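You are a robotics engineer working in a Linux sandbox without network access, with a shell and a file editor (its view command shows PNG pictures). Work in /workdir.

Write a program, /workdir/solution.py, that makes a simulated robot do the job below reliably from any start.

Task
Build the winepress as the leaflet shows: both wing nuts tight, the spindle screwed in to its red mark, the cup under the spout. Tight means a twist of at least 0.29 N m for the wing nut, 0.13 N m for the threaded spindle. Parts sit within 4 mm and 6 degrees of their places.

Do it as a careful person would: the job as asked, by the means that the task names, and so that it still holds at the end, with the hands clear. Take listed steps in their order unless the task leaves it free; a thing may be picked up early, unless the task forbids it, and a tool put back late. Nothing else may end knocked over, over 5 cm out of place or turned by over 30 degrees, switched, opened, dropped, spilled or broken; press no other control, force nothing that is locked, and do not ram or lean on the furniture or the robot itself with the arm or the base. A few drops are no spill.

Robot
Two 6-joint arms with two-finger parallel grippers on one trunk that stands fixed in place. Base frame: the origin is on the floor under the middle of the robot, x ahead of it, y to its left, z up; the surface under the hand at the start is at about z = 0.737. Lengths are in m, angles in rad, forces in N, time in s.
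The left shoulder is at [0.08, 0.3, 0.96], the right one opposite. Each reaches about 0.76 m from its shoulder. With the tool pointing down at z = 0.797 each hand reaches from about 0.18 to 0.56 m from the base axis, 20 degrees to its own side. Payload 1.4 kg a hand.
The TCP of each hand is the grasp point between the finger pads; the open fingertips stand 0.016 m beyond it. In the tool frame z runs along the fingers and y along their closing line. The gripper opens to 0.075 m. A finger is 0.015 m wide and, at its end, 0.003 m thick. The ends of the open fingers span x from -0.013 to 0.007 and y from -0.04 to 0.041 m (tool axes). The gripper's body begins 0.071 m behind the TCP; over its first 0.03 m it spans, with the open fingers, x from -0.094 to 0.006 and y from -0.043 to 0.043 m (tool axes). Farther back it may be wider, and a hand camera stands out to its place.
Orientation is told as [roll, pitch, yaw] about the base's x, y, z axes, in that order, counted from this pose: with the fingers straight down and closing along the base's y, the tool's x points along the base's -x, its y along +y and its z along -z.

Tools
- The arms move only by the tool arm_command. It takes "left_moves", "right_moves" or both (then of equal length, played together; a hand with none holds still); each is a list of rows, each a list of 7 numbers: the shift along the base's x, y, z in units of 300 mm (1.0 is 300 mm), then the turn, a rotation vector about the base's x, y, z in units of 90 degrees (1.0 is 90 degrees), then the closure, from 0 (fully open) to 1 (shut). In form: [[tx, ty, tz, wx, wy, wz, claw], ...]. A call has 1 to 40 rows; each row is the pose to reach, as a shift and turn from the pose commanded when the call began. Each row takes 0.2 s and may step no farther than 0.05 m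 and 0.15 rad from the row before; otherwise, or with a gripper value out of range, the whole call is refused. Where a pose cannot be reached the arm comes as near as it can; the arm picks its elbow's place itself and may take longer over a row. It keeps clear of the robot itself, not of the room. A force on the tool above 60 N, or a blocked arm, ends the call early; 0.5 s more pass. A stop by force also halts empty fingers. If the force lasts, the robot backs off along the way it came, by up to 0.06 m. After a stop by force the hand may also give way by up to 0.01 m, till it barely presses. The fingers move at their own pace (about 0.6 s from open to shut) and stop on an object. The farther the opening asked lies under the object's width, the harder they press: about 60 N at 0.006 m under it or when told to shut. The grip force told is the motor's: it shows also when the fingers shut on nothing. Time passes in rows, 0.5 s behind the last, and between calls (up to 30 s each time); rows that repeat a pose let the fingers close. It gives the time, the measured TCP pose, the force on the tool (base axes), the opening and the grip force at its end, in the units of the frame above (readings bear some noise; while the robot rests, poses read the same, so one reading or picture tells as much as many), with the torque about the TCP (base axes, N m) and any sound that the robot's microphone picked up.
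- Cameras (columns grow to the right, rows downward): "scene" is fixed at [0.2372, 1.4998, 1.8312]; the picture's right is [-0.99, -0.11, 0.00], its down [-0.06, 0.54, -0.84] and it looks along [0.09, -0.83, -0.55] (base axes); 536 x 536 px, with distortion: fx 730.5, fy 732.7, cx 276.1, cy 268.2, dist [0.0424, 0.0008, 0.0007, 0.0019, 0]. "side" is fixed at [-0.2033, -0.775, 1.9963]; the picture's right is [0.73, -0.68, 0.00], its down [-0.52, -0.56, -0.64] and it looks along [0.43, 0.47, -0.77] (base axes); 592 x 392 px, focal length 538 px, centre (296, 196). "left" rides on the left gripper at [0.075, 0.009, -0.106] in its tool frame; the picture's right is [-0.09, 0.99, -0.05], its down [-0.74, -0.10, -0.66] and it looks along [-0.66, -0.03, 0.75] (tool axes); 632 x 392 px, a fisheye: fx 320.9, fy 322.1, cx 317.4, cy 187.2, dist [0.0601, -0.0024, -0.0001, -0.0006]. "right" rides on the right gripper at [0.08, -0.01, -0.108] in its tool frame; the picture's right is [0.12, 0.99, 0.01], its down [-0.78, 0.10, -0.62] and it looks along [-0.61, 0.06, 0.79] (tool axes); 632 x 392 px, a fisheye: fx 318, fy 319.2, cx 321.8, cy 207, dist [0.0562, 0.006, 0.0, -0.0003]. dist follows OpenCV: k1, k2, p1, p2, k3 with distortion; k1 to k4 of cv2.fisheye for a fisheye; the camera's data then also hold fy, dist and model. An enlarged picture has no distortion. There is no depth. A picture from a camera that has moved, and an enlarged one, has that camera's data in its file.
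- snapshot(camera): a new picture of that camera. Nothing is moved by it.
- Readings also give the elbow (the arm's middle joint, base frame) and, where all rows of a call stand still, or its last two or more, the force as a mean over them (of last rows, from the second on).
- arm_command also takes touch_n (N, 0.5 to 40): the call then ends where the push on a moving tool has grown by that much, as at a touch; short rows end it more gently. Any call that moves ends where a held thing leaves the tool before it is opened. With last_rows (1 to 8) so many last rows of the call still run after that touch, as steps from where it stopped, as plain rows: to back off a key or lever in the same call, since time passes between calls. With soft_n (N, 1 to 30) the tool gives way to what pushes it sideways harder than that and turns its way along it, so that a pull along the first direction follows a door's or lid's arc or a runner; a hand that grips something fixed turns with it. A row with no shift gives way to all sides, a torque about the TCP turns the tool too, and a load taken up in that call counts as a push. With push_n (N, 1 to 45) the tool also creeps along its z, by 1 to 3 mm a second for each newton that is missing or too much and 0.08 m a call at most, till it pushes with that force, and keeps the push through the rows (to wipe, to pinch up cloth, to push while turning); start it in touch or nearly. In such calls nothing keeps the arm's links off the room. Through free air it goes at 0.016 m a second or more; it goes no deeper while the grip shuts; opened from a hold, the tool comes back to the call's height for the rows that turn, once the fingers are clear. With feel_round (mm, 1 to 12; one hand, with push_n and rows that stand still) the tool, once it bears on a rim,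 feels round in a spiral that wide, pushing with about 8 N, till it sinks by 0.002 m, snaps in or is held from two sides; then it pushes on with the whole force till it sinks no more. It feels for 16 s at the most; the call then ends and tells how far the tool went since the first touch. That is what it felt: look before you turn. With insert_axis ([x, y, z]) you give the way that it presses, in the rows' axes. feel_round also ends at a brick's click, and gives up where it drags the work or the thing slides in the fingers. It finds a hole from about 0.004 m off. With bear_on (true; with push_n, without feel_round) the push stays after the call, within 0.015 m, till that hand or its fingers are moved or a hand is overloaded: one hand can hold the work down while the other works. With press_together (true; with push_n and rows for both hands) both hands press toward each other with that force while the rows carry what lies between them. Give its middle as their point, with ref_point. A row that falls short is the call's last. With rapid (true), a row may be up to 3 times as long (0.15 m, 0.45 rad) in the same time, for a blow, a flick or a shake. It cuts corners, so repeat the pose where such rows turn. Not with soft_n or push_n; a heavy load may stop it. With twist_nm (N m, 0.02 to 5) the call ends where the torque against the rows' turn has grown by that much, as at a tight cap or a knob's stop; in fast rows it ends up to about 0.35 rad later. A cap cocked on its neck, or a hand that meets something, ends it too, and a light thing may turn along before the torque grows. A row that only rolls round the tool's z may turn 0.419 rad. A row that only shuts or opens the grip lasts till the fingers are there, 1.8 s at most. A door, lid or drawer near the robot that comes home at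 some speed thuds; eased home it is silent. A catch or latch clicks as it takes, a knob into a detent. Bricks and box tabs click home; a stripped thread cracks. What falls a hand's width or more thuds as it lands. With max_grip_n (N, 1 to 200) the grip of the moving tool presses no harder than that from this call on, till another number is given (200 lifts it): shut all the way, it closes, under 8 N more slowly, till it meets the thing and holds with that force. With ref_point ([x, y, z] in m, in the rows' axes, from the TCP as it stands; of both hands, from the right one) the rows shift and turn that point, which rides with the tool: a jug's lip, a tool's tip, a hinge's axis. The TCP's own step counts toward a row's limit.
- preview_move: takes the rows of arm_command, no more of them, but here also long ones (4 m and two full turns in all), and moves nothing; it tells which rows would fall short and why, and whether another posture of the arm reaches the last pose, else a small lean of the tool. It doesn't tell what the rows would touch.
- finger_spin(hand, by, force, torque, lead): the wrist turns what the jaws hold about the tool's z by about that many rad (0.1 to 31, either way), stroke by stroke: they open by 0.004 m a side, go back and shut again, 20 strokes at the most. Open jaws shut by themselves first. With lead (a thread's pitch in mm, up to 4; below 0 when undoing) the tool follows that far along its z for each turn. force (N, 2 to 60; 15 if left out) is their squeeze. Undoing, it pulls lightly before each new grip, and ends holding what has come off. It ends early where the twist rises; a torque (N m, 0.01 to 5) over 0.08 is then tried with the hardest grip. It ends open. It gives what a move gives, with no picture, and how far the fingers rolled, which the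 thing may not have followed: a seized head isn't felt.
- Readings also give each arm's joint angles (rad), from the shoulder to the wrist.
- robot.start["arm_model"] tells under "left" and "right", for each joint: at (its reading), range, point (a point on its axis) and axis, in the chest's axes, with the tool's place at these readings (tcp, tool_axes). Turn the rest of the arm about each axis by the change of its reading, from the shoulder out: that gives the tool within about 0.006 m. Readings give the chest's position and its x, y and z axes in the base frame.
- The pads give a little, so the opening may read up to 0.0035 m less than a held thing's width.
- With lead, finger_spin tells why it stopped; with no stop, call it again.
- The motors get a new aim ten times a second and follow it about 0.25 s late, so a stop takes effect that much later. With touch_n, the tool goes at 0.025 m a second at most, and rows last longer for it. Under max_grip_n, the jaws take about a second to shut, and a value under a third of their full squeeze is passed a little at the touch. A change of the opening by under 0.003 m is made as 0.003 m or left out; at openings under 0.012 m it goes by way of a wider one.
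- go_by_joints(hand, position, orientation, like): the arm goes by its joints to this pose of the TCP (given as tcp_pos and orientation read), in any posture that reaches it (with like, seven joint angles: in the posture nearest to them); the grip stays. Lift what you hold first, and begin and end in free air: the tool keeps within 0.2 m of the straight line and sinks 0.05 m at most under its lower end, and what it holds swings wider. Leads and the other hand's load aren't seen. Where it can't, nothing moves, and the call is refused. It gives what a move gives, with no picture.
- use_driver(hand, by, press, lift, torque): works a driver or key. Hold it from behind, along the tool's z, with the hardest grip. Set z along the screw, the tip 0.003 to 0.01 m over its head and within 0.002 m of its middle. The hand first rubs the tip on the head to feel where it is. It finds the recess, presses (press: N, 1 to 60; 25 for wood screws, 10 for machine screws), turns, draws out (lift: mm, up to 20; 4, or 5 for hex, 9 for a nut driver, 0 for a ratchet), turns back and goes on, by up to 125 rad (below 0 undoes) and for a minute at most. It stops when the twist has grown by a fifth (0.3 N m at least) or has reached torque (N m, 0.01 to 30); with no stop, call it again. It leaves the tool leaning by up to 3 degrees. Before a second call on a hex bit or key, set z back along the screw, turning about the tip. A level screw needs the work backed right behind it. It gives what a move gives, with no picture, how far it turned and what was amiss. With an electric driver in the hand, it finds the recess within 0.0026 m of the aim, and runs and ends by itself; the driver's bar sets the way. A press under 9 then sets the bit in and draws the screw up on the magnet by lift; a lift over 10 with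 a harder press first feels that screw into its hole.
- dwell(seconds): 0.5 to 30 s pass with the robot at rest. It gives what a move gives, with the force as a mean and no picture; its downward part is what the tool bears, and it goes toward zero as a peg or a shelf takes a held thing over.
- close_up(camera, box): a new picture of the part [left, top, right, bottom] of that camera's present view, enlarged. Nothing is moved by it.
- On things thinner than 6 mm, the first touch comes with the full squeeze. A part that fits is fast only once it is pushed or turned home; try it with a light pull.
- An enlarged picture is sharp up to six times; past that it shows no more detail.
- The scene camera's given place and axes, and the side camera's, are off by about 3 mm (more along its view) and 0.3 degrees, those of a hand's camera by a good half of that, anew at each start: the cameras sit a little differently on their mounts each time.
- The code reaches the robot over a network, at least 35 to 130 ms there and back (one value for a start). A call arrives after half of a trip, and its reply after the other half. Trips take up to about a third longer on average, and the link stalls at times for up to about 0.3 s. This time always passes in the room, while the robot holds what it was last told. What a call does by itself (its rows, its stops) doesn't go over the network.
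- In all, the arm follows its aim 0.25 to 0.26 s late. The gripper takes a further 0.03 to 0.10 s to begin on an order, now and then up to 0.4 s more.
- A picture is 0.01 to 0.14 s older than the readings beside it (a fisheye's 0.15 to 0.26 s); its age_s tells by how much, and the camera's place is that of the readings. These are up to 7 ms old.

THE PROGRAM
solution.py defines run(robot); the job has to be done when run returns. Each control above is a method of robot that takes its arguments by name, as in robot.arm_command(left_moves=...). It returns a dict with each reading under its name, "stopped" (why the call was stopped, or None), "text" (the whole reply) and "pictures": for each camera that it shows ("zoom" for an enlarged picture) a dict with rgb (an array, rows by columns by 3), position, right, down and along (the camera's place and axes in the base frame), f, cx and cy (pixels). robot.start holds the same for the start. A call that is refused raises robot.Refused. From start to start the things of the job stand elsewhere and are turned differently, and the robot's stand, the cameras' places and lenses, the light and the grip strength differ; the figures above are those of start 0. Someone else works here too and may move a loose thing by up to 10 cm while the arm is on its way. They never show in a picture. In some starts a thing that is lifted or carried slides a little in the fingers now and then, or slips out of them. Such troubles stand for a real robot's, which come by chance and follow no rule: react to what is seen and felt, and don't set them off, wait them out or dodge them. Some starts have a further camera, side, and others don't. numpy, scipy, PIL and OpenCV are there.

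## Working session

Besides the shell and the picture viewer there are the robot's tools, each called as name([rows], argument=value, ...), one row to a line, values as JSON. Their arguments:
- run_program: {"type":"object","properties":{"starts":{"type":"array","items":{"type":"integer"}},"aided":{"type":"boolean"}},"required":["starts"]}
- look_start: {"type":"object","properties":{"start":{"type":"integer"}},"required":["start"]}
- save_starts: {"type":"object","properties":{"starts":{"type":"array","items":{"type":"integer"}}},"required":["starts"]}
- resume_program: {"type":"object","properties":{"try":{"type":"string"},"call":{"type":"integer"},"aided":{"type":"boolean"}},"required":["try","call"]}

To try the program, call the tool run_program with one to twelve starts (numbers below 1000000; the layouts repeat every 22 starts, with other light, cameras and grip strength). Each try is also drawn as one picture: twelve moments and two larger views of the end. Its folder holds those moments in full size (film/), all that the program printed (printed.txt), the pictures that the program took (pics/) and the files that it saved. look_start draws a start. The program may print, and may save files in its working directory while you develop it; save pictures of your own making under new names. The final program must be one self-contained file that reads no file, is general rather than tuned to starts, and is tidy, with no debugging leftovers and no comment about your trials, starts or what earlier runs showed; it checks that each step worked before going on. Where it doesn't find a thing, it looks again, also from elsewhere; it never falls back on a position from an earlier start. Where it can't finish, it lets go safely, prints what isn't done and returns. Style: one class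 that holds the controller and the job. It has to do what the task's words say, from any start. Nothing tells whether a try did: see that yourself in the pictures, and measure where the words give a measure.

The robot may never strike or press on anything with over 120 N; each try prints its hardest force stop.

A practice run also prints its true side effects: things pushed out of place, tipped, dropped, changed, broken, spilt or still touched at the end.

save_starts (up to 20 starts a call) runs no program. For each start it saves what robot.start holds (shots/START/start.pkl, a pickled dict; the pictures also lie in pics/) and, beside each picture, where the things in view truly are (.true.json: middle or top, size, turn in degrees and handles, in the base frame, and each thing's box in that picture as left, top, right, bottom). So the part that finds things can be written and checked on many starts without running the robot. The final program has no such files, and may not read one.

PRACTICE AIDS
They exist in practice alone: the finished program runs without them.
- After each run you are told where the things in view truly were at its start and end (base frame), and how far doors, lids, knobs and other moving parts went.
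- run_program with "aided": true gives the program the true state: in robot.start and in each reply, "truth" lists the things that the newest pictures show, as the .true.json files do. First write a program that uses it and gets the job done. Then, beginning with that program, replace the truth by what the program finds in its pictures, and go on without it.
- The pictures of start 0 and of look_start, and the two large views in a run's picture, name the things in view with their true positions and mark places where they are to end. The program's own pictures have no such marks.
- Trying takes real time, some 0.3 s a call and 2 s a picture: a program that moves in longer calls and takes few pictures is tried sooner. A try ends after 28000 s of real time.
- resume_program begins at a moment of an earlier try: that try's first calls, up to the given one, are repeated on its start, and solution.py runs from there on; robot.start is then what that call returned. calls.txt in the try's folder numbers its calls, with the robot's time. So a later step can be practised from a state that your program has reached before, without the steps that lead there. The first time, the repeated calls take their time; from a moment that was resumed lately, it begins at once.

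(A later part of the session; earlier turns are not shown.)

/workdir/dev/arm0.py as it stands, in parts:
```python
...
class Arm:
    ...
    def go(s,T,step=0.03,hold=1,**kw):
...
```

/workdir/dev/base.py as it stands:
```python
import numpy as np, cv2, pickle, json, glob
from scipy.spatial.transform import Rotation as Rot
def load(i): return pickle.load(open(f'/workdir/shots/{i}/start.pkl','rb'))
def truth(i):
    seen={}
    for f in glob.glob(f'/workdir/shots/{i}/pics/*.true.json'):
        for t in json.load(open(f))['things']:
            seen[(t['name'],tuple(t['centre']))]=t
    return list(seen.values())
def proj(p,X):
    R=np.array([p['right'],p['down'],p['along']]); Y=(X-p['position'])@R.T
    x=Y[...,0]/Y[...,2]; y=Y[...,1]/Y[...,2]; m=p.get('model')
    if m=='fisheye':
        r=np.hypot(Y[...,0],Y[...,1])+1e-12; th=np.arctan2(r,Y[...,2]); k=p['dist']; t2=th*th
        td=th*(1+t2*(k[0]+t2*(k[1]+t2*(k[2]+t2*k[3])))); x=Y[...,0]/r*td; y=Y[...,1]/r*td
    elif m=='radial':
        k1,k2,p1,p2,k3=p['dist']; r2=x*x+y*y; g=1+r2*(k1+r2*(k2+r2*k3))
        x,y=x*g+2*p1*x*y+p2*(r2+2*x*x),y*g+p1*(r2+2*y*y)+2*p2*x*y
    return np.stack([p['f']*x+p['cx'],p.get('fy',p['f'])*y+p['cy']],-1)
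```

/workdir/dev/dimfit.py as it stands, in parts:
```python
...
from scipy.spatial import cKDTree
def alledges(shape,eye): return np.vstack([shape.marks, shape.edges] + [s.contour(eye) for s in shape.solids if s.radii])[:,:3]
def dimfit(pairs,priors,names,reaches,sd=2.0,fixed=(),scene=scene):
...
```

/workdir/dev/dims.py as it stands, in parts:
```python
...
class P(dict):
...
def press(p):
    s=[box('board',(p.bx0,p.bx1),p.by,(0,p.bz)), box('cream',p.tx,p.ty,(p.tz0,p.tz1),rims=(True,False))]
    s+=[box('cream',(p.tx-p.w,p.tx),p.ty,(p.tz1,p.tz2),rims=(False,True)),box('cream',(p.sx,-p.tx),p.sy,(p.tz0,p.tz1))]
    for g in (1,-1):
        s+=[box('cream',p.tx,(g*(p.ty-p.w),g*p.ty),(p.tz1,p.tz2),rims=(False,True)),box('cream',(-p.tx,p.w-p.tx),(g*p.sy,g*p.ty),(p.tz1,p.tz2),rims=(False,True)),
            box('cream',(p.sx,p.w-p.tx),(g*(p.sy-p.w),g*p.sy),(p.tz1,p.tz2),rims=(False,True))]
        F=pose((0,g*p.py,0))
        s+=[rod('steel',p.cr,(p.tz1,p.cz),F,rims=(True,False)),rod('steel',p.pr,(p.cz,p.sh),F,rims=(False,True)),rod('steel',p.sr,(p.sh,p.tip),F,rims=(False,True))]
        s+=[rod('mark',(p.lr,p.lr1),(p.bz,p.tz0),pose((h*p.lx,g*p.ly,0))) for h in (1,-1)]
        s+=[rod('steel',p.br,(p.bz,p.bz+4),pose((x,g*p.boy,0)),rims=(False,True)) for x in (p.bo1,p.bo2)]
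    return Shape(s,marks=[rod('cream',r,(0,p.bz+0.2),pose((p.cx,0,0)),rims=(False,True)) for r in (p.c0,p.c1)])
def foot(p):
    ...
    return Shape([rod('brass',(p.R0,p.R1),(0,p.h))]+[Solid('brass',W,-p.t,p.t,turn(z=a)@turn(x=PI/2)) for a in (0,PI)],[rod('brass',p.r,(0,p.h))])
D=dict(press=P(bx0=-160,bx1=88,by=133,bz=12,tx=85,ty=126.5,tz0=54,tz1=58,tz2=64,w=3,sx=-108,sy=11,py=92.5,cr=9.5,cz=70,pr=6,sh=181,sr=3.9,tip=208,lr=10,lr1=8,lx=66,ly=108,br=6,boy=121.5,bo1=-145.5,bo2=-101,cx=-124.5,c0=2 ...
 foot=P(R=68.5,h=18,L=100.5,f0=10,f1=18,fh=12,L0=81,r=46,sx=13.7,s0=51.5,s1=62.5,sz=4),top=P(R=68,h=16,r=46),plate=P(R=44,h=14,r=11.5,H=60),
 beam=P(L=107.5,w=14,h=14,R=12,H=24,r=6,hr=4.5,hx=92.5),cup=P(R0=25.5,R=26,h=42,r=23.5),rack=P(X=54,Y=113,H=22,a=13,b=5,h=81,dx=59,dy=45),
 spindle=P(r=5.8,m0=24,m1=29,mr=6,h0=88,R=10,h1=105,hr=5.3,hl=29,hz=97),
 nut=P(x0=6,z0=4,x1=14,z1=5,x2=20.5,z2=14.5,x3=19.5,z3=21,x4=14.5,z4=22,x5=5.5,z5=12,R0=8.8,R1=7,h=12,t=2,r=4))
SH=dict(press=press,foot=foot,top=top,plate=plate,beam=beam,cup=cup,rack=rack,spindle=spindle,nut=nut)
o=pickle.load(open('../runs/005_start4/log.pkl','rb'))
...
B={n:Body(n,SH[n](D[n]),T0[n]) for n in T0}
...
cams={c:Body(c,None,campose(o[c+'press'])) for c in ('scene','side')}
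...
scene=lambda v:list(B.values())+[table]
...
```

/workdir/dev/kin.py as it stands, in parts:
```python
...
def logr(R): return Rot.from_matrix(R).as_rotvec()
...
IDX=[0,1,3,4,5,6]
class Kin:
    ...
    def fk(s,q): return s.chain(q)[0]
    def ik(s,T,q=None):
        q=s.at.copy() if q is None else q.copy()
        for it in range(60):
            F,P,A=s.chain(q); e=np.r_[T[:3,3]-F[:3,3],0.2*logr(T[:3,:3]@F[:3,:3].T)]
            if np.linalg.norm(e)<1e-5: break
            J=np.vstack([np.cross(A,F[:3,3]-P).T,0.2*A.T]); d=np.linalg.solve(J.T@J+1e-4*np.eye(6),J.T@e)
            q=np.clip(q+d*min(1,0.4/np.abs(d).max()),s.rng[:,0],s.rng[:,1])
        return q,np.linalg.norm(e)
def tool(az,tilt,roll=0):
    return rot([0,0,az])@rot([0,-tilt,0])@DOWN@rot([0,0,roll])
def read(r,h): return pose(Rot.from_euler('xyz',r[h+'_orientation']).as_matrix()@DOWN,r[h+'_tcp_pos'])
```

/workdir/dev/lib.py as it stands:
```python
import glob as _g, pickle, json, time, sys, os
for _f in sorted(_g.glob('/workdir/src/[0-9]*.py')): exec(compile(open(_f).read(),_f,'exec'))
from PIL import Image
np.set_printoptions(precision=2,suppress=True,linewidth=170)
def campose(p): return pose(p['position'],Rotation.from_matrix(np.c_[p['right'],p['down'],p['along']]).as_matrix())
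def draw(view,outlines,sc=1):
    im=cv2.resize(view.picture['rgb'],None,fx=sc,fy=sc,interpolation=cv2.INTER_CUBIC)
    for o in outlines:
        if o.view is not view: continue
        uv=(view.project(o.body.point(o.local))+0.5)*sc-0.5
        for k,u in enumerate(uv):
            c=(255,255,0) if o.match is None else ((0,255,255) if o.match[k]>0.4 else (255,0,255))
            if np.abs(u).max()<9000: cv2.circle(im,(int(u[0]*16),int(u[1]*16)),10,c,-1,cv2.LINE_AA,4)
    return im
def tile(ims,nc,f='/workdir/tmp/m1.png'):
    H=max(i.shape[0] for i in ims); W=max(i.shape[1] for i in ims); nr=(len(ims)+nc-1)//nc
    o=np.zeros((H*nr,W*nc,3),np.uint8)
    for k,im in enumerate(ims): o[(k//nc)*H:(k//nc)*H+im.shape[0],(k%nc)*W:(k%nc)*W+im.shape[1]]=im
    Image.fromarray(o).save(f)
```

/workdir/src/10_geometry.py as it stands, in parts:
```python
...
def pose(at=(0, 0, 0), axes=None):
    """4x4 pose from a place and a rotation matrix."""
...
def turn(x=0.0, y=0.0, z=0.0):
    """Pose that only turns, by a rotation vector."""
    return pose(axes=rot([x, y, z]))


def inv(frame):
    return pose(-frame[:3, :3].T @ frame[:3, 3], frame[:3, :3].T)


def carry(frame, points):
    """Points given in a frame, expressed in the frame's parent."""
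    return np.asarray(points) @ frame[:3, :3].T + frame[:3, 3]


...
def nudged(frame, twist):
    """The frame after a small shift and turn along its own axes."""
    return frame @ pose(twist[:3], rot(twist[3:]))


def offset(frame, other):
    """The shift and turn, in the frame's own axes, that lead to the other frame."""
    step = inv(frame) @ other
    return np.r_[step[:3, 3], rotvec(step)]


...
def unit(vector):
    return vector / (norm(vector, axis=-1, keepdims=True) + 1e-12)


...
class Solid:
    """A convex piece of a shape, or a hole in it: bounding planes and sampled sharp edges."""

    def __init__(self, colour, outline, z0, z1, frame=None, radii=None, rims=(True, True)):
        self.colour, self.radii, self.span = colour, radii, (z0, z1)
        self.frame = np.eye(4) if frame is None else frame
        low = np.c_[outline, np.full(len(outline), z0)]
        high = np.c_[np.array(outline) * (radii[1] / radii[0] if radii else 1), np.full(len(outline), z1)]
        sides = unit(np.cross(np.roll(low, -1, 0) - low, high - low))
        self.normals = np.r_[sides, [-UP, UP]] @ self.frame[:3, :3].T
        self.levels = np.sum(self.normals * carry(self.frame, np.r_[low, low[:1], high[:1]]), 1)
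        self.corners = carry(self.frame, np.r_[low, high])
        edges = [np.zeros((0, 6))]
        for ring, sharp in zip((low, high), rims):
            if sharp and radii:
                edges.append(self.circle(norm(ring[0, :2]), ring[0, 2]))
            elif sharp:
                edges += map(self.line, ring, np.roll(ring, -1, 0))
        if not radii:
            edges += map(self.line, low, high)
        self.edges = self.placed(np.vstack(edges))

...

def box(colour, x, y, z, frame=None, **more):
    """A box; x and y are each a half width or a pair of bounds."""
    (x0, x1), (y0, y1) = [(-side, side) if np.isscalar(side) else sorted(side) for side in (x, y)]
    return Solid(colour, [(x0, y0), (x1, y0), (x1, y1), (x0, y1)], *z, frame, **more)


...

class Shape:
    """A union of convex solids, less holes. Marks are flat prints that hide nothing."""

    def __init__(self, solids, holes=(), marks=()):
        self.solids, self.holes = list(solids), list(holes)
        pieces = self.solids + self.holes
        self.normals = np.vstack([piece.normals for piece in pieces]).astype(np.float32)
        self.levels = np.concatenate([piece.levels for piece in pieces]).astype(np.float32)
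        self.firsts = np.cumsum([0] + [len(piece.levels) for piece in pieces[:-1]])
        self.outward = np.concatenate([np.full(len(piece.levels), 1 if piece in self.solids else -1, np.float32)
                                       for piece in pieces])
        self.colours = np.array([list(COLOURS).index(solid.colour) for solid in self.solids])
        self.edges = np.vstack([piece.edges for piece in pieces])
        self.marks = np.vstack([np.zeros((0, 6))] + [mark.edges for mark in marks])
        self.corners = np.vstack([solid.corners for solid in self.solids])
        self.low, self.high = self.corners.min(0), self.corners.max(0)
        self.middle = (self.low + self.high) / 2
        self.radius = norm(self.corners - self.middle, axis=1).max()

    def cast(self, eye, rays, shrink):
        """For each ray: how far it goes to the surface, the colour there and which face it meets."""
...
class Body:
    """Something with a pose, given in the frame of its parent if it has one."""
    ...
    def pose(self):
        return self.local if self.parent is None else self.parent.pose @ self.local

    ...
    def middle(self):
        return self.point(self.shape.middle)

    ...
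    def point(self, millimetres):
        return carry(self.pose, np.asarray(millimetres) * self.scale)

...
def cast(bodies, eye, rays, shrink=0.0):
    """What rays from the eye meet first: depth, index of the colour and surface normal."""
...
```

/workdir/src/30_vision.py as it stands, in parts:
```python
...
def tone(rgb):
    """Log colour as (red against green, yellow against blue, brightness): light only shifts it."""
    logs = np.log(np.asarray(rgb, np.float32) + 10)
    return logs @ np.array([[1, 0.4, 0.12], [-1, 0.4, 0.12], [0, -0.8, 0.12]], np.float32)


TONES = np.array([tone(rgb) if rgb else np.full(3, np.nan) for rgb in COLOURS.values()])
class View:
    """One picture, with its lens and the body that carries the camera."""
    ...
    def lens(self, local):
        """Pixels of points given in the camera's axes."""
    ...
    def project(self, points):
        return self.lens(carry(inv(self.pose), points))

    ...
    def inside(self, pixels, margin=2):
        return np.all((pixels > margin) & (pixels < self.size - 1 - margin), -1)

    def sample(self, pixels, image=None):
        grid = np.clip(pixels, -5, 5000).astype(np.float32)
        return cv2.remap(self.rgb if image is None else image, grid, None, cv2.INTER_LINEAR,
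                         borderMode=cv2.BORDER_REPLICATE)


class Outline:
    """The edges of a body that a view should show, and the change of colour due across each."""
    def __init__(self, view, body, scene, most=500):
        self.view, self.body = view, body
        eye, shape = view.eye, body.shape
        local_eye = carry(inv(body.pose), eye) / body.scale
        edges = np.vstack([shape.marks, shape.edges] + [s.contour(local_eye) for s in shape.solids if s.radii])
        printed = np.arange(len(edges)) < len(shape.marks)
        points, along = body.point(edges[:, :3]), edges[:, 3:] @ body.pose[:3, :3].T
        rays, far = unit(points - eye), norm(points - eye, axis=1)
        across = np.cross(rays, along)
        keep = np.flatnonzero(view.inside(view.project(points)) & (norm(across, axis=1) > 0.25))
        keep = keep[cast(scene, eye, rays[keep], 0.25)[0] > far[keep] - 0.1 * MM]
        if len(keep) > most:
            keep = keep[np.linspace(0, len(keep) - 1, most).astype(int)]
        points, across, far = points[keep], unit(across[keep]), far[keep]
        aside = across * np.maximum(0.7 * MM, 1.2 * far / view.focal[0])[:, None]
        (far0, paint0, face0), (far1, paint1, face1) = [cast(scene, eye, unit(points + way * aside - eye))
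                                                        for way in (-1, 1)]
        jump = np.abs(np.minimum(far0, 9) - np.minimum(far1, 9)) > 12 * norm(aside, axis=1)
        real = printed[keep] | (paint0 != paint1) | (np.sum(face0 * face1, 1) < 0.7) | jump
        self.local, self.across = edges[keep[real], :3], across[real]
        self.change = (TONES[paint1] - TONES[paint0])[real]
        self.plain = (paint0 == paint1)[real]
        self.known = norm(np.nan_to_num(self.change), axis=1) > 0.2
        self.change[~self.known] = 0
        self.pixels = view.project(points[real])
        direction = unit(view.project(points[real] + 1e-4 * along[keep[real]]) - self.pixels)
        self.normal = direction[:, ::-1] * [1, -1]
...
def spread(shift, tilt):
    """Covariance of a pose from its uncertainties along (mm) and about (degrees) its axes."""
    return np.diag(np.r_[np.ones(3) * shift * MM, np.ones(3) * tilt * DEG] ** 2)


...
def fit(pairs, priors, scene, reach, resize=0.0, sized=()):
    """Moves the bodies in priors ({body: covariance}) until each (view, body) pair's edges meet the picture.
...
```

View /workdir/tmp/m1.png

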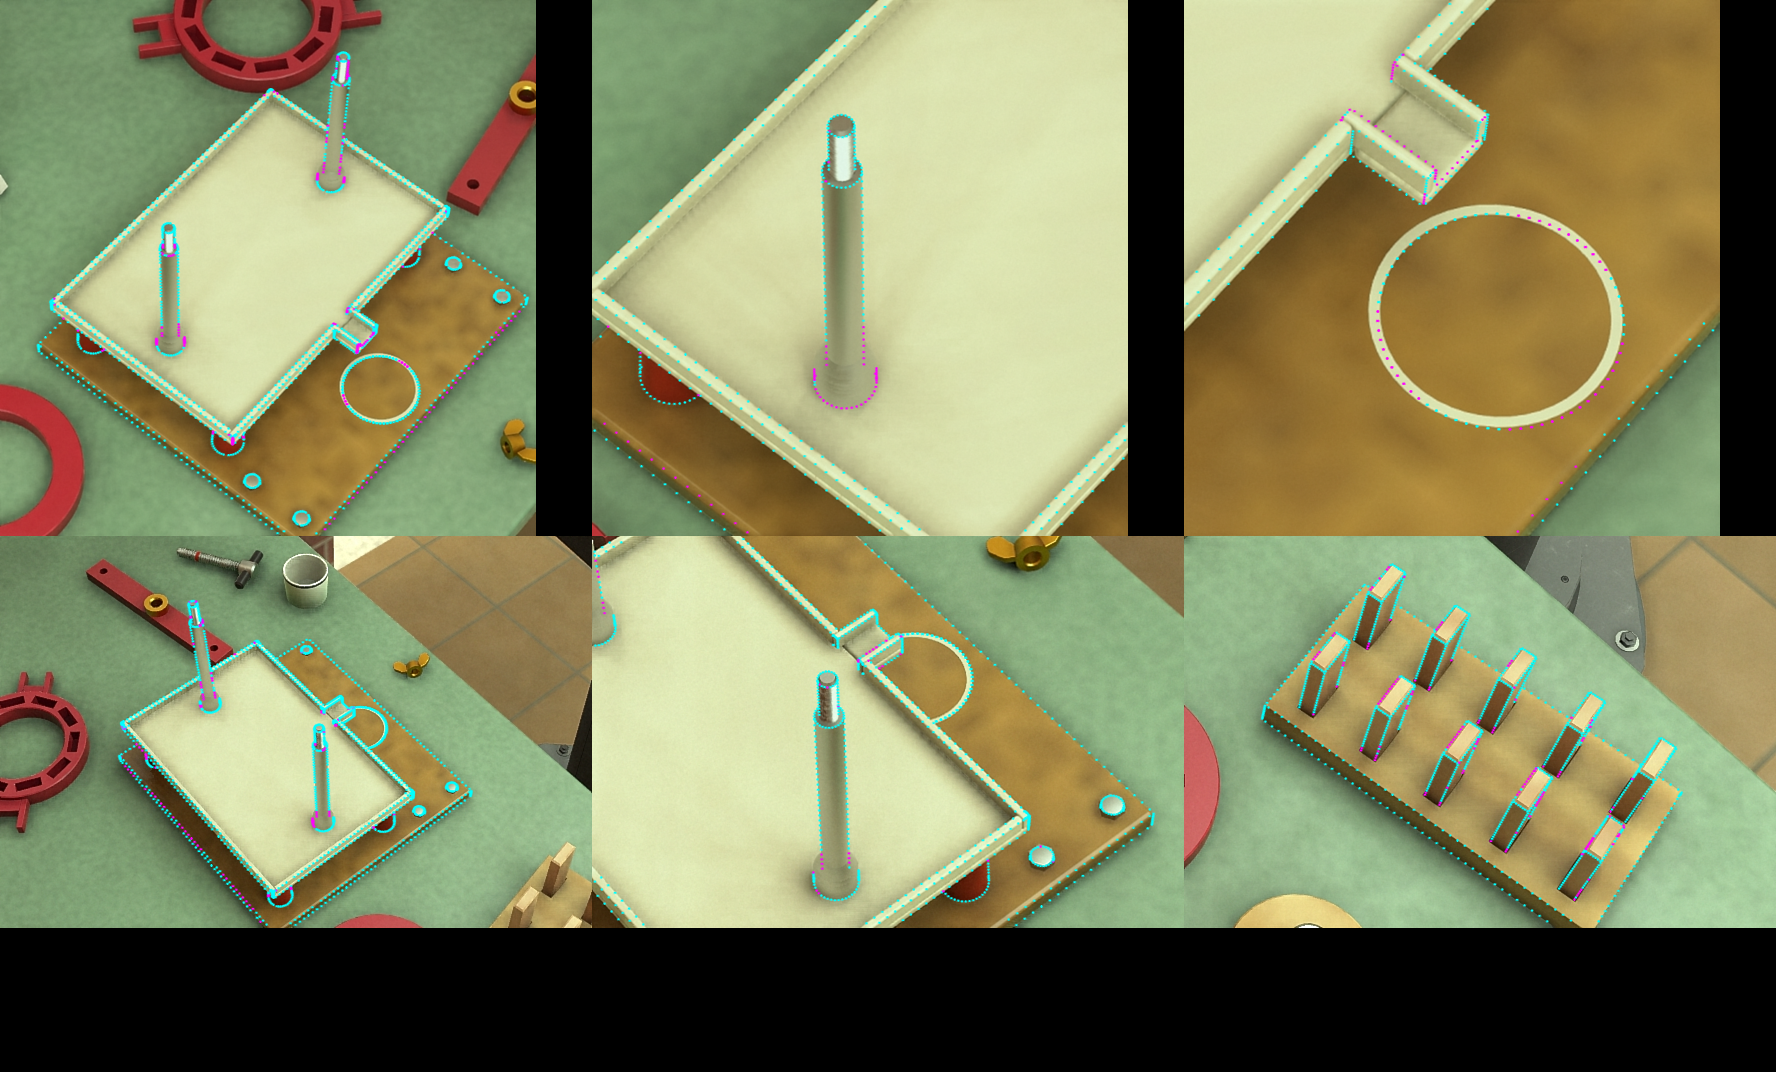

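```bash
cd /workdir && python3 - <<'E'
import re
f='src/10_geometry.py'; s=open(f).read()
s=s.replace('''    def __init__(self, colour, outline, z0, z1, frame=None, radii=None, rims=(True, True)):
''','''    def __init__(self, colour, foot, head, z0, z1, frame=None, radii=None, rims=(True, True)):
''').replace('''        low = np.c_[outline, np.full(len(outline), z0)]
        high = np.c_[np.array(outline) * (radii[1] / radii[0] if radii else 1), np.full(len(outline), z1)]
''','''        low, high = np.c_[foot, np.full(len(foot), z0)], np.c_[head, np.full(len(head), z1)]
''')
a=s.index('def box('); b=s.index('class Shape')
s=s[:a]+'''def rectangle(x, y):
    """Corners of a rectangle; x and y are each a half width or a pair of bounds."""
    (x0, x1), (y0, y1) = [(-side, side) if np.isscalar(side) else sorted(side) for side in (x, y)]
    return [(x0, y0), (x1, y0), (x1, y1), (x0, y1)]


def box(colour, x, y, z, frame=None, **more):
    return Solid(colour, rectangle(x, y), rectangle(x, y), *z, frame, **more)


def rod(colour, radius, z, frame=None, **more):
    """A cylinder, or with two radii a cone, along z."""
    radii = (radius, radius) if np.isscalar(radius) else radius
    angle = np.linspace(0, 2 * PI, 12 if radii[0] < 15 else 36, endpoint=False)
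    circle = np.c_[np.cos(angle), np.sin(angle)]
    return Solid(colour, radii[0] * circle, radii[1] * circle, *z, frame, radii, **more)


'''+s[b:]
s=s.replace(' Marks are flat prints that hide nothing.','').replace('holes=(), marks=()','holes=()').replace('''        self.marks = np.vstack([np.zeros((0, 6))] + [mark.edges for mark in marks])
''','')
open(f,'w').write(s)
f='src/30_vision.py'; s=open(f).read()
s=s.replace('[shape.marks, shape.edges]','[shape.edges]').replace('''        printed = np.arange(len(edges)) < len(shape.marks)
''','').replace('printed[keep] | ','')
s+='''

def patches(view, bodies, scene, count=500):
    """Points on and about the bodies with the tone that each should show."""
    rng = np.random.default_rng(0)
    points = np.vstack([body.point(body.shape.edges[rng.integers(len(body.shape.edges), size=count), :3])
                        + rng.normal(0, 0.002 + 0.06 * body.radius, (count, 3)) for body in bodies])
    rays = unit(rng.permutation(points[view.inside(view.project(points))])[:count] - view.eye)
    depth, paint, _ = cast(scene, view.eye, rays)
    plain = np.isfinite(TONES[paint, 0]) & (paint != list(COLOURS).index("dark"))
    return view.eye + rays[plain] * depth[plain, None], TONES[paint[plain]]


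def align(view, bodies, mover, doubt, scene):
    """Moves one body, within its covariance, to where the colours of the picture fit the bodies best."""
    points, due = patches(view, bodies, scene)
    if len(points) < 30:
        return 0.0
    rng = np.random.default_rng(0)
    hues = tone(cv2.GaussianBlur(view.rgb, (0, 0), 1.5))[..., :2]
    due = due[:, :2] - due[:, :2].mean(0)
    local, camera = carry(inv(mover.pose), points), inv(view.pose) @ mover.pose
    mean = np.zeros(6)
    for _ in range(7):
        twists = rng.multivariate_normal(mean, doubt, 250)
        turns = Rotation.from_rotvec(twists[:, 3:]).as_matrix()
        if mover is view.carrier:
            moved = (local - twists[:, None, :3]) @ turns
        else:
            moved = local @ turns.transpose(0, 2, 1) + twists[:, None, :3]
        seen = view.sample(view.lens(carry(camera, moved)), hues)
        seen -= seen.mean(1, keepdims=True)
        score = np.sum(seen * due, (1, 2)) / (norm(seen, axis=(1, 2)) * norm(due) + 1e-9)
        best = twists[np.argsort(-score)[:20]]
        mean, doubt = best.mean(0), np.cov(best.T) + 0.15 * doubt
    mover.local = nudged(mover.local, mean)
    return score.max()
'''
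open(f,'w').write(s)
f='dev/dims.py'; s=open(f).read()
s=s.replace("return Shape(s,marks=[rod('cream',r,(0,p.bz+0.2),pose((p.cx,0,0)),rims=(False,True)) for r in (p.c0,p.c1)])","return Shape(s+[rod(c,r,(0,p.bz+h),pose((p.cx,0,0)),rims=(False,True)) for c,r,h in (('board',p.c0,.2),('cream',p.c1,.1))])").replace('c0=26,c1=28.7','c0=27,c1=29.5').replace('m0=24,m1=29','m0=26,m1=31')
s=s.replace("D=dict(","""def grip(p):
    s=[box('dark',(-94,6),43,(-87,-64)),rod('dark',28.5,(-190,-87),pose((-44,0,0)))]
    for g in (1,-1):
        S=[(p['z%d'%k],rectangle((p['a%d'%k],p['b%d'%k]),(g*(37.5+p['i%d'%k]),g*(37.5+p['o%d'%k])))) for k in range(4)]
        s+=[Solid('dark',S[k+1][1],S[k][1],S[k+1][0],S[k][0],rims=(k==2,k==0)) for k in range(3)]
    return Shape(s)
D=dict(grip=P(z0=16,a0=-6,b0=5,i0=0,o0=2.5,z1=-9,a1=-30,b1=5.5,i1=1.3,o1=11,z2=-43,a2=-66,b2=6,i2=3,o2=28,z3=-64,a3=-94,b3=6,i3=4,o3=29),""",1).replace('SH=dict(','SH=dict(grip=grip,')
open(f,'w').write(s)
f='dev/dimfit.py'; s=open(f).read(); open(f,'w').write(s.replace('[shape.marks, shape.edges]','[shape.edges]'))
E
cd dev && python3 dimfit.py | grep -e press -e spindle && cat > handfit.py <<'E'
from dimfit import *
import kin
D1,TT=pickle.load(open('dims.pkl','rb'))
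for n in B: D[n].update(D1[n]); B[n].shape=SH[n](D[n]); B[n].local=TT[n]
for c in cams: cams[c].local=TT[c]
log=pickle.load(open('../runs/004_start4/log.pkl','rb'))
G=grip(D['grip']); ims=[]; HV=[]
for h,cmd,r,s in log:
    T=kin.read(r,h); p=s['pictures'][h]; hand=Body('hand',G,T.copy()); v=View(p,hand,inv(T)@campose(p))
    sc=lambda v:scene(v)+[v.carrier]
    t=time.time(); a=align(v,list(B.values()),hand,spread(6,3),sc(v)); t1=time.time()
    out,C=fit([(v,b) for b in B.values()],{hand:spread(8,3)},sc,0.006)
    d=offset(T,hand.local)
    print(h[0],f'{a:.2f} {t1-t:.2f} {time.time()-t1:.2f} m{np.mean(np.concatenate([o.match for o in out])):.2f}','tool',d[:3]*1e3,d[3:]/DEG,'world',T[:3,:3]@d[:3]*1e3,'sd',np.sqrt(np.diag(C))[:3]*1e3, np.array(r[h+'_joint angles'])[kin.IDX])
    ims.append(draw(v,out)); HV.append(v)
tile([ims[k] for k in (1,7,10,16)],2)
E
python3 handfit.py
```

```text
press bx0=-158.1 bx1=93.2 by=133.5 bz=11.4 tx=84.3 ty=124.1 tz0=57.6 tz1=61.2 tz2=69.6 w=3.4 sx=-104.9 sy=11.1 py=91.5 cr=9.9 cz=70.0? pr=5.9 sh=185.6 sr=3.9 tip=209.8 lr=11.7 lr1=8.9? lx=64.6 ly=104.4 br=5.5 boy=119.4 bo1=-144.3 bo2=-99.5 cx=-121.2 c0=26.2 c1=28.9
spindle r=5.8 m0=25.1? m1=29.9? mr=5.9 h0=85.0? R=9.9 h1=101.0? hr=5.7 hl=27.9 hz=94.0?
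l 0.89 0.12 0.31 m0.60 tool [ 3.03 -1.2  -0.35] [ 0.01 -0.37 -0.12] world [-3.06 -1.18 -0.18] sd [0.34 0.26 0.39] [-0.    0.26  1.45  1.26  1.57 -0.01]
l 0.89 0.09 0.28 m0.62 tool [ 4.02 -1.83 -0.9 ] [-0.64 -0.14 -0.35] world [-4.43  0.8  -0.2 ] sd [0.31 0.31 0.29] [ 0.26  0.44  1.18  1.26  1.49 -0.34]
l 0.91 0.11 0.30 m0.61 tool [ 4.45 -1.79 -0.06] [-0.18 -0.43  0.4 ] world [-4.7   0.29 -0.91] sd [0.32 0.35 0.23] [0.47 0.51 1.09 1.32 1.57 0.02]
l 0.92 0.07 0.28 m0.62 tool [ 3.82 -1.41 -0.22] [-0.44 -0.12 -0.07] world [-4.06  0.36 -0.13] sd [0.21 0.26 0.22] [0.46 0.62 1.2  1.24 1.57 0.02]
l 0.92 0.06 0.22 m0.68 tool [ 2.45 -0.81 -0.97] [-0.47  0.24 -0.74] world [-2.    1.75  0.74] sd [0.17 0.27 0.35] [ 0.28  0.72  1.02  1.33  1.52 -0.75]
l 0.93 0.05 0.21 m0.69 tool [ 1.03 -0.6  -1.36] [-0.27  0.14 -0.76] world [-0.71  0.98  1.35] sd [0.29 0.46 0.44] [ 0.21  0.77  0.95  1.41  1.56 -1.26]
l 0.94 0.10 0.29 m0.65 tool [4.99 0.94 0.38] [-0.09 -0.29  0.39] world [-4.72  1.02 -1.62] sd [0.21 0.26 0.15] [0.61 0.6  1.22 1.11 1.71 0.58]
l 0.94 0.11 0.27 m0.62 tool [ 7.83 -0.44 -0.85] [-0.2   0.35 -0.12] world [-6.95  0.72 -3.68] sd [0.18 0.22 0.13] [0.56 0.56 1.38 0.65 1.79 0.34]
l 0.87 0.12 0.30 m0.60 tool [ 2.84  0.89 -1.06] [-0.35 -0.42 -0.58] world [-2.99  0.86  0.54] sd [0.35 0.26 0.4 ] [0.   0.28 1.42 1.26 1.57 0.01]
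r 0.90 0.12 0.26 m0.63 tool [-0.94 -1.09  0.88] [-0.78 -1.41  3.88] world [ 1.09 -1.08 -0.69] sd [0.35 0.21 0.5 ] [ 0.    0.28  1.42  1.27  1.57 -0.01]
r 0.90 0.11 0.28 m0.62 tool [ 0.4   0.12 -1.61] [ 0.06 -1.27  4.33] world [-0.74 -0.35  1.45] sd [0.37 0.28 0.36] [ 0.25  0.46  1.16  1.27  1.48 -0.34]
r 0.91 0.10 0.28 m0.61 tool [-0.49  2.48 -0.23] [-0.61 -1.31  3.37] world [-0.7   2.41  0.34] sd [0.37 0.29 0.31] [0.46 0.52 1.07 1.33 1.57 0.01]
r 0.92 0.08 0.28 m0.62 tool [0.21 1.67 0.31] [-0.45 -1.07  3.81] world [-0.88  1.43 -0.32] sd [0.25 0.21 0.28] [0.46 0.62 1.19 1.25 1.57 0.01]
r 0.92 0.08 0.26 m0.62 tool [-0.45  1.13  0.9 ] [ 0.85 -1.25  4.53] world [-0.69  1.03 -0.87] sd [0.19 0.22 0.31] [ 0.28  0.72  1.03  1.32  1.52 -0.75]
r 0.91 0.07 0.24 m0.47 tool [5.54 0.13 1.15] [ 0.38 -3.47  4.55] world [-0.69 -5.48 -1.23] sd [0.24 0.33 0.36] [ 0.21  0.75  0.99  1.39  1.56 -1.26]
r 0.92 0.11 0.28 m0.63 tool [ 1.38 -0.09  1.4 ] [-0.86 -0.6   3.54] world [-0.99 -0.1  -1.7 ] sd [0.2  0.26 0.17] [0.61 0.61 1.21 1.12 1.71 0.58]
r 0.92 0.12 0.27 m0.63 tool [ 4.11  0.8  -1.32] [-0.49 -0.21  4.06] world [-4.23  0.09 -1.18] sd [0.22 0.23 0.17] [0.56 0.56 1.36 0.66 1.78 0.33]
r 0.88 0.11 0.25 m0.63 tool [-1.79 -2.54  0.37] [-0.53 -1.57  4.36] world [ 1.81 -2.55 -0.03] sd [0.35 0.21 0.5 ] [-0.    0.27  1.43  1.26  1.58  0.01]
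```

View /workdir/tmp/m1.png

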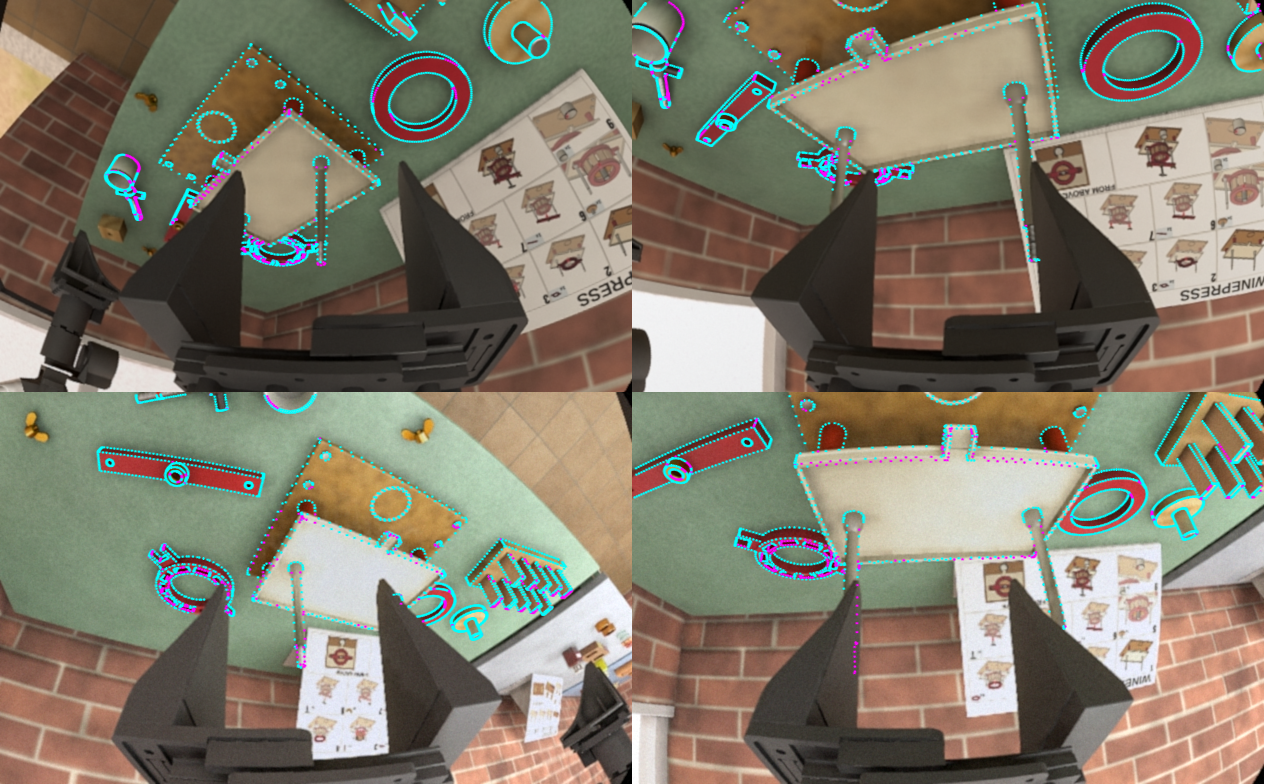

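```bash
cd /workdir/dev && cat > fit2.py <<'E'
import io,contextlib
with contextlib.redirect_stdout(io.StringIO()): from handfit import *
sc=lambda v:scene(v)+([v.carrier] if v.carrier.shape else [])
pairs2=list(pairs)
pr={b:spread(np.array([1,1,.01]),np.array([.01,.01,3])) if n!='spindle' else spread(5,3) for n,b in B.items()}
pr.update({c:spread(3,.3) for c in cams.values()})
for k,v in enumerate(HV):
    if k!=14: pairs2+=[(v,B[n]) for n in ('press','top','rack','plate','beam')]; pr[v.carrier]=spread(5,2)
ZV={}
for n in ('spindle','cup','beam','foot','nut'):
    p=o['w'+n]; m=HV[-1].mount; hand=Body('hand',G,nudged(campose(p)@inv(m),np.r_[0,0,0,0,-1.2*DEG,4*DEG])); v=View(p,hand,m); z=ZV[n]=View(o['r'+n],hand,m)
    if n=='nut': break
    out,C=fit([(v,b) for b in B.values()],{hand:spread(4,1)},sc,0.008)
    out,C=fit([(v,b) for b in B.values()]+[(z,B[n])],{hand:spread(4,1)},sc,0.003)
    pairs2+=[(z,B[n])]+[(v,b) for b in B.values() if norm(b.at-v.eye)<0.3]; pr[hand]=spread(5,2)
out=dimfit(pairs2,pr,list(B),[.002,.002,.001,.001,.0007],scene=sc)
v=ZV['nut']; d=v.rays(np.array([[340.,360]]))[0]; X=v.eye+d*(Z+.009-v.eye[2])/d[2]
N=Body('nut',nut(D['nut']),pose(X)@turn(z=(-138-90)*DEG)@turn(y=98*DEG)@turn(z=PI/2)); s2=lambda v:[N,table]
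print(align(v,[N],N,spread(np.array([3,.1,3]),np.array([.1,8,.1])),s2(v)))
fit([(v,N)],{N:spread(np.array([3,.1,3]),np.array([.1,8,.1]))},s2,0.003)
o2=dimfit([(v,N)],{N:spread(np.array([3,.01,3]),np.array([2,8,2]))},['nut'],[.002,.002,.002,.001,.001,.001,.0005,.0005],scene=s2)
pickle.dump((D,{n:b.local for n,b in {**B,**cams}.items()}),open('dims2.pkl','wb'))
gp=[]; pg={}
for n in ('gx','gy'):
    b=Body('grip',G,o[n]['T'].copy()); pg[b]=spread(4,.5)
    gp+=[(View(o[m],cams['side'],np.eye(4)),b) for m in (n,n+'2')]
own={id(v):b for v,b in gp}; s3=lambda v:[own[id(v)]]
o3,_=fit(gp,pg,s3,0.008)
tile([draw(ZV['nut'],o2),draw(ZV['spindle'],out),draw(ZV['foot'],out),draw(gp[1][0],o3),draw(gp[3][0],o3),draw(HV[0],[Outline(HV[0],HV[0].carrier,[HV[0].carrier])])],3)
E
python3 fit2.py
```

```text
press bx0=-158.5 bx1=93.2 by=133.5 bz=11.0 tx=84.5 ty=124.2 tz0=57.6 tz1=60.9 tz2=69.6 w=3.5 sx=-105.2 sy=11.1 py=91.4 cr=9.7 cz=70.0? pr=5.9 sh=185.5 sr=2.8 tip=211.6 lr=11.3 lr1=7.8? lx=64.7 ly=104.5 br=4.9 boy=119.4 bo1=-144.4 bo2=-99.6 cx=-121.2 c0=25.7 c1=29.3
foot R=68.1 h=18.0 L=100.0 f0=11.1 f1=16.6 fh=11.6 L0=80.5 r=46.2 sx=13.2 s0=50.4 s1=60.9 sz=4.0?
top R=68.1 h=13.9 r=46.1
plate R=43.6 h=15.4 r=12.8 H=56.8
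beam L=107.1 w=13.8 h=13.2 R=13.2 H=23.6 r=7.7 hr=4.3 hx=91.4
cup R0=23.7 R=25.9 h=41.2 r=23.7
rack X=54.6 Y=111.3 H=20.0 a=12.9 b=5.0 h=78.9 dx=59.6 dy=44.8
spindle r=5.8 m0=24.9 m1=29.5 mr=5.9 h0=84.5 R=9.9 h1=100.5 hr=5.7 hl=27.9 hz=93.6Traceback (most recent call last):
  File "/workdir/dev/fit2.py", line 18, in <module>
    N=Body('nut',nut(D['nut']),pose(X)@turn(z=(-138-90)*DEG)@turn(y=98*DEG)@turn(z=PI/2)); s2=lambda v:[N,table]
                 ~~~^^^^^^^^^^
  File "/workdir/dev/dims.py", line 29, in nut
    return Shape([rod('brass',(p.R0,p.R1),(0,p.h))]+[Solid('brass',W,-p.t,p.t,turn(z=a)@turn(x=PI/2)) for a in (0,PI)],[rod('brass',p.r,(0,p.h))])
                                                     ~~~~~^^^^^^^^^^^^^^^^^^^^^^^^^^^^^^^^^^^^^^^^^^^
  File "/workdir/src/10_geometry.py", line 79, in __init__
    low, high = np.c_[foot, np.full(len(foot), z0)], np.c_[head, np.full(len(head), z1)]
                                                                         ~~~^^^^^^
TypeError: object of type 'int' has no len()
```

View /workdir/tmp/m1.png

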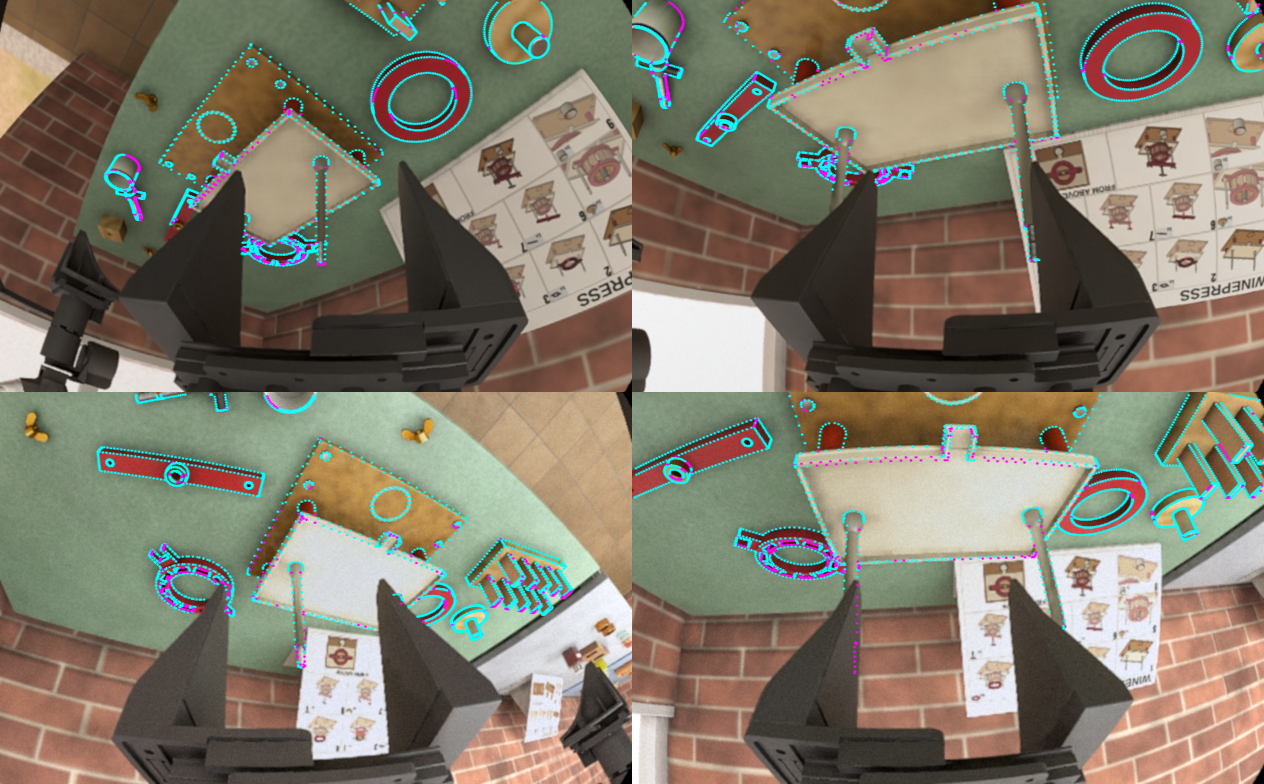

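```bash
cd /workdir/dev && sed -i "s/Solid('brass',W,-p.t/Solid('brass',W,W,-p.t/" dims.py && python3 fit2.py | tail -2
```

```text
0.8316275316854431
nut x0=6.2? z0=4.4? x1=14.5? z1=6.1 x2=22.0 z2=13.5 x3=20.1 z3=21.7 x4=13.0 z4=21.7 x5=6.9 z5=12.6 R0=8.4 R1=7.0 h=12.9 t=2.0 r=3.4
```

View /workdir/tmp/m1.png

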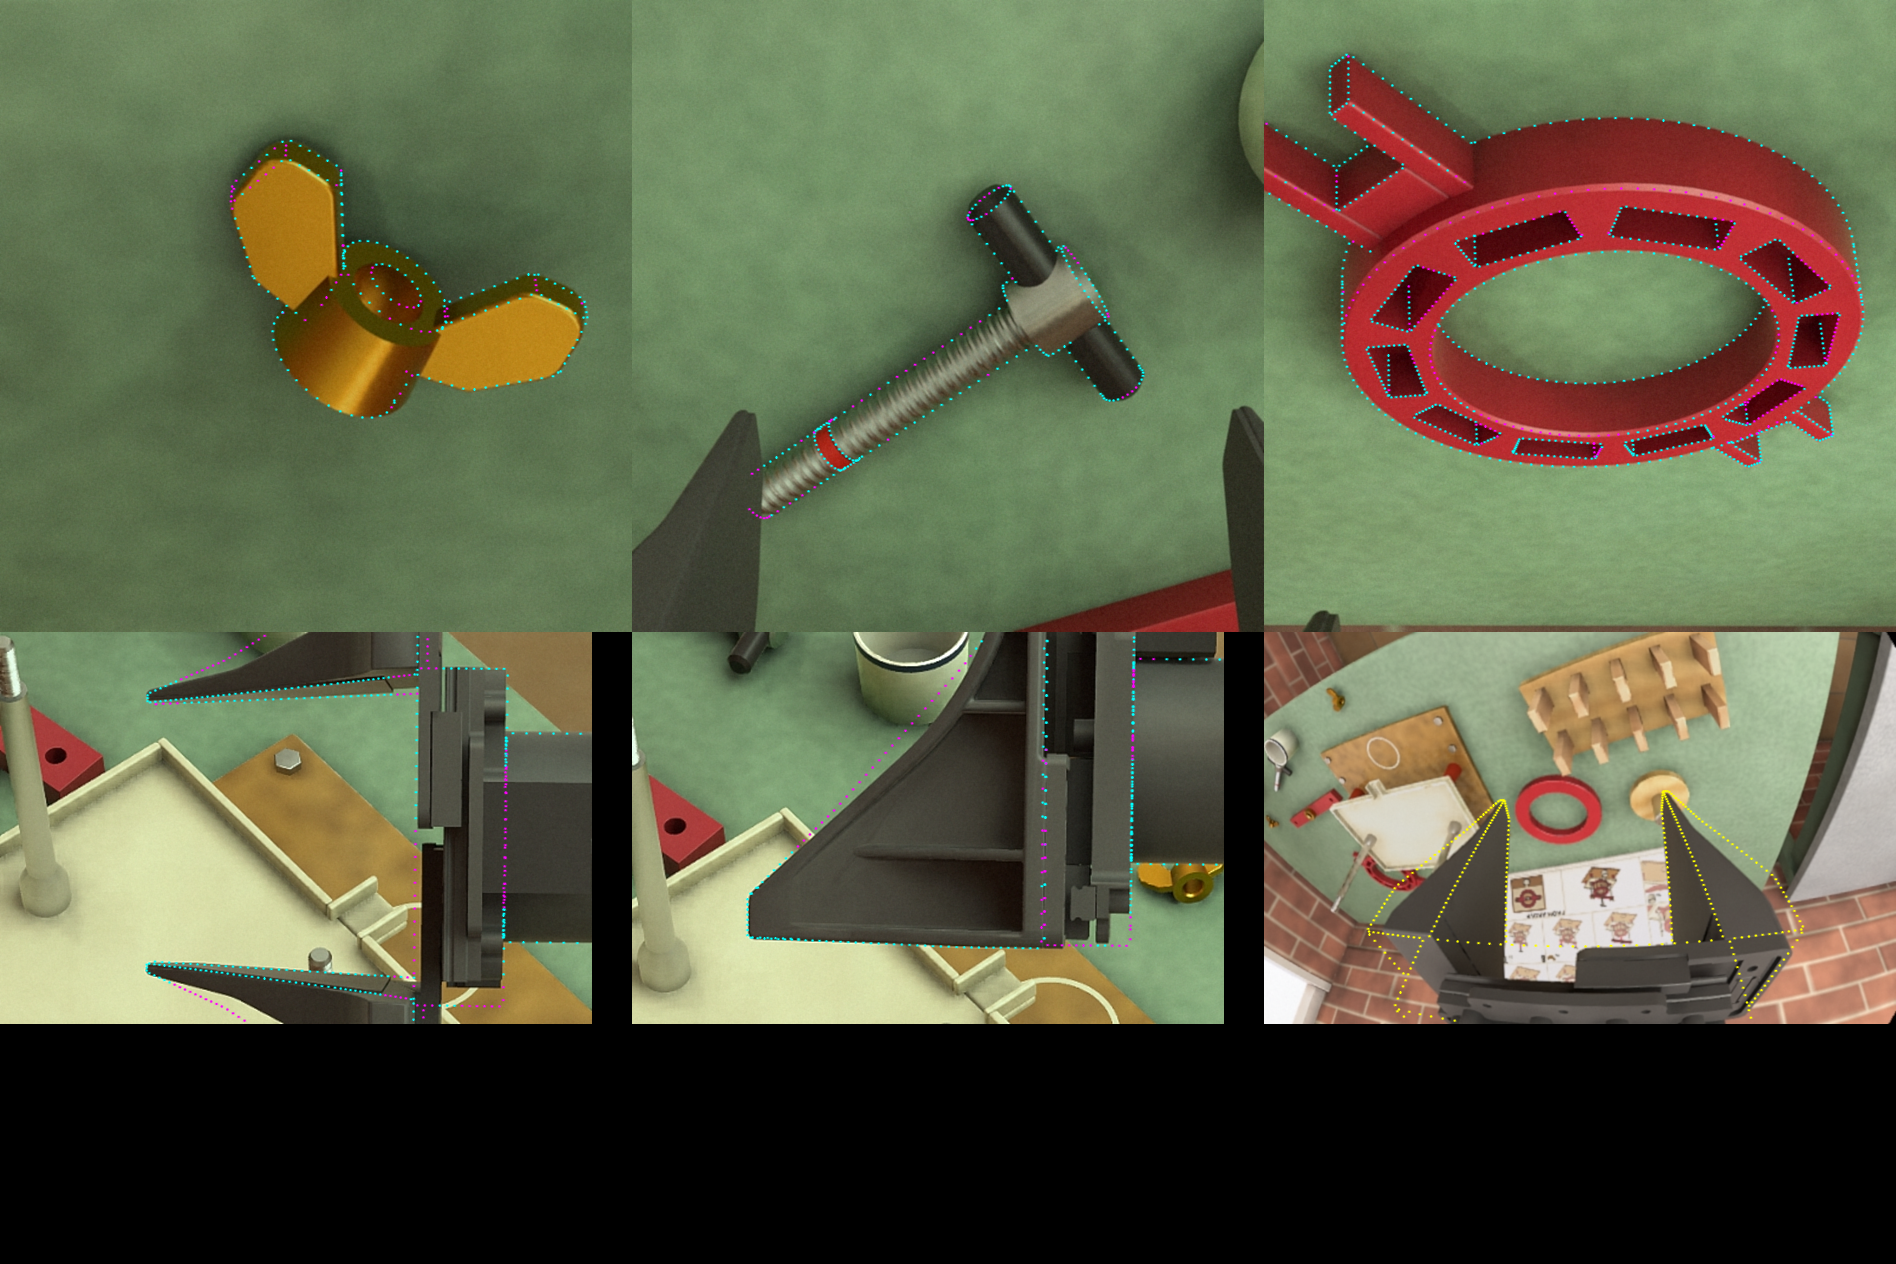

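```bash
cd /workdir
cat > dev/e3.py <<'E'
def run(robot):
    np.set_printoptions(suppress=True,linewidth=200,precision=1)
    A=Arm(robot,'left'); rad=np.radians
    A.go(pose(tool(0,rad(20)),[0.42,0.25,1.02]))
    T=pose(tool(rad(-20),rad(45)),[0.55,0.03,1.0]); A.go(T); q0=A.q.copy()
    def play(qs,lab):
        rows=[]
        for q in qs:
            F=A.k.fk(q); rows.append(list(np.r_[(F[:3,3]-A.cmd[:3,3])/0.3,logr(F[:3,:3]@A.cmd[:3,:3].T)/(np.pi/2),0]))
        r=robot.arm_command(left_moves=rows); A.cmd=F; return show(r,lab,qs[-1])
    def show(r,lab,qc):
        M=read(r,'left'); q=np.array(r['left_joint angles'])[IDX]; qi=A.k.ik(M,q)[0]
        print(lab,r['clock'],'cmd',(qc-q0)*1e3,'q',((q-q0)*1e3).round(),'qi',(qi-q0)*1e3,'p',(M[:3,3]-T[:3,3])*1e3,r['left_wrist_force']); return qi
    for k in range(2): show(robot.dwell(seconds=2),'dwell',q0)
    qc=q0.copy(); q=play([q0],'same')
    for k in range(6): qc=qc+(q0-q); q=play([qc,qc],'int')
    for d in (40,35,30,20,10,5,0,-5,-10,-20,-22,-24): play([q0+d*1e-3]*2,'step')
    for rep in range(2):
        play([q0+(-1)**rep*0.04]*2,'away')
        play([q0+np.array([8,14,24,24,20,24])*1e-3*(-1)**(k//2)*(1-k//2/10) for k in range(22)],'dither')
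E
cat dev/base.py dev/kin.py dev/arm0.py dev/e3.py > solution.py
```

```text
(no output)
```

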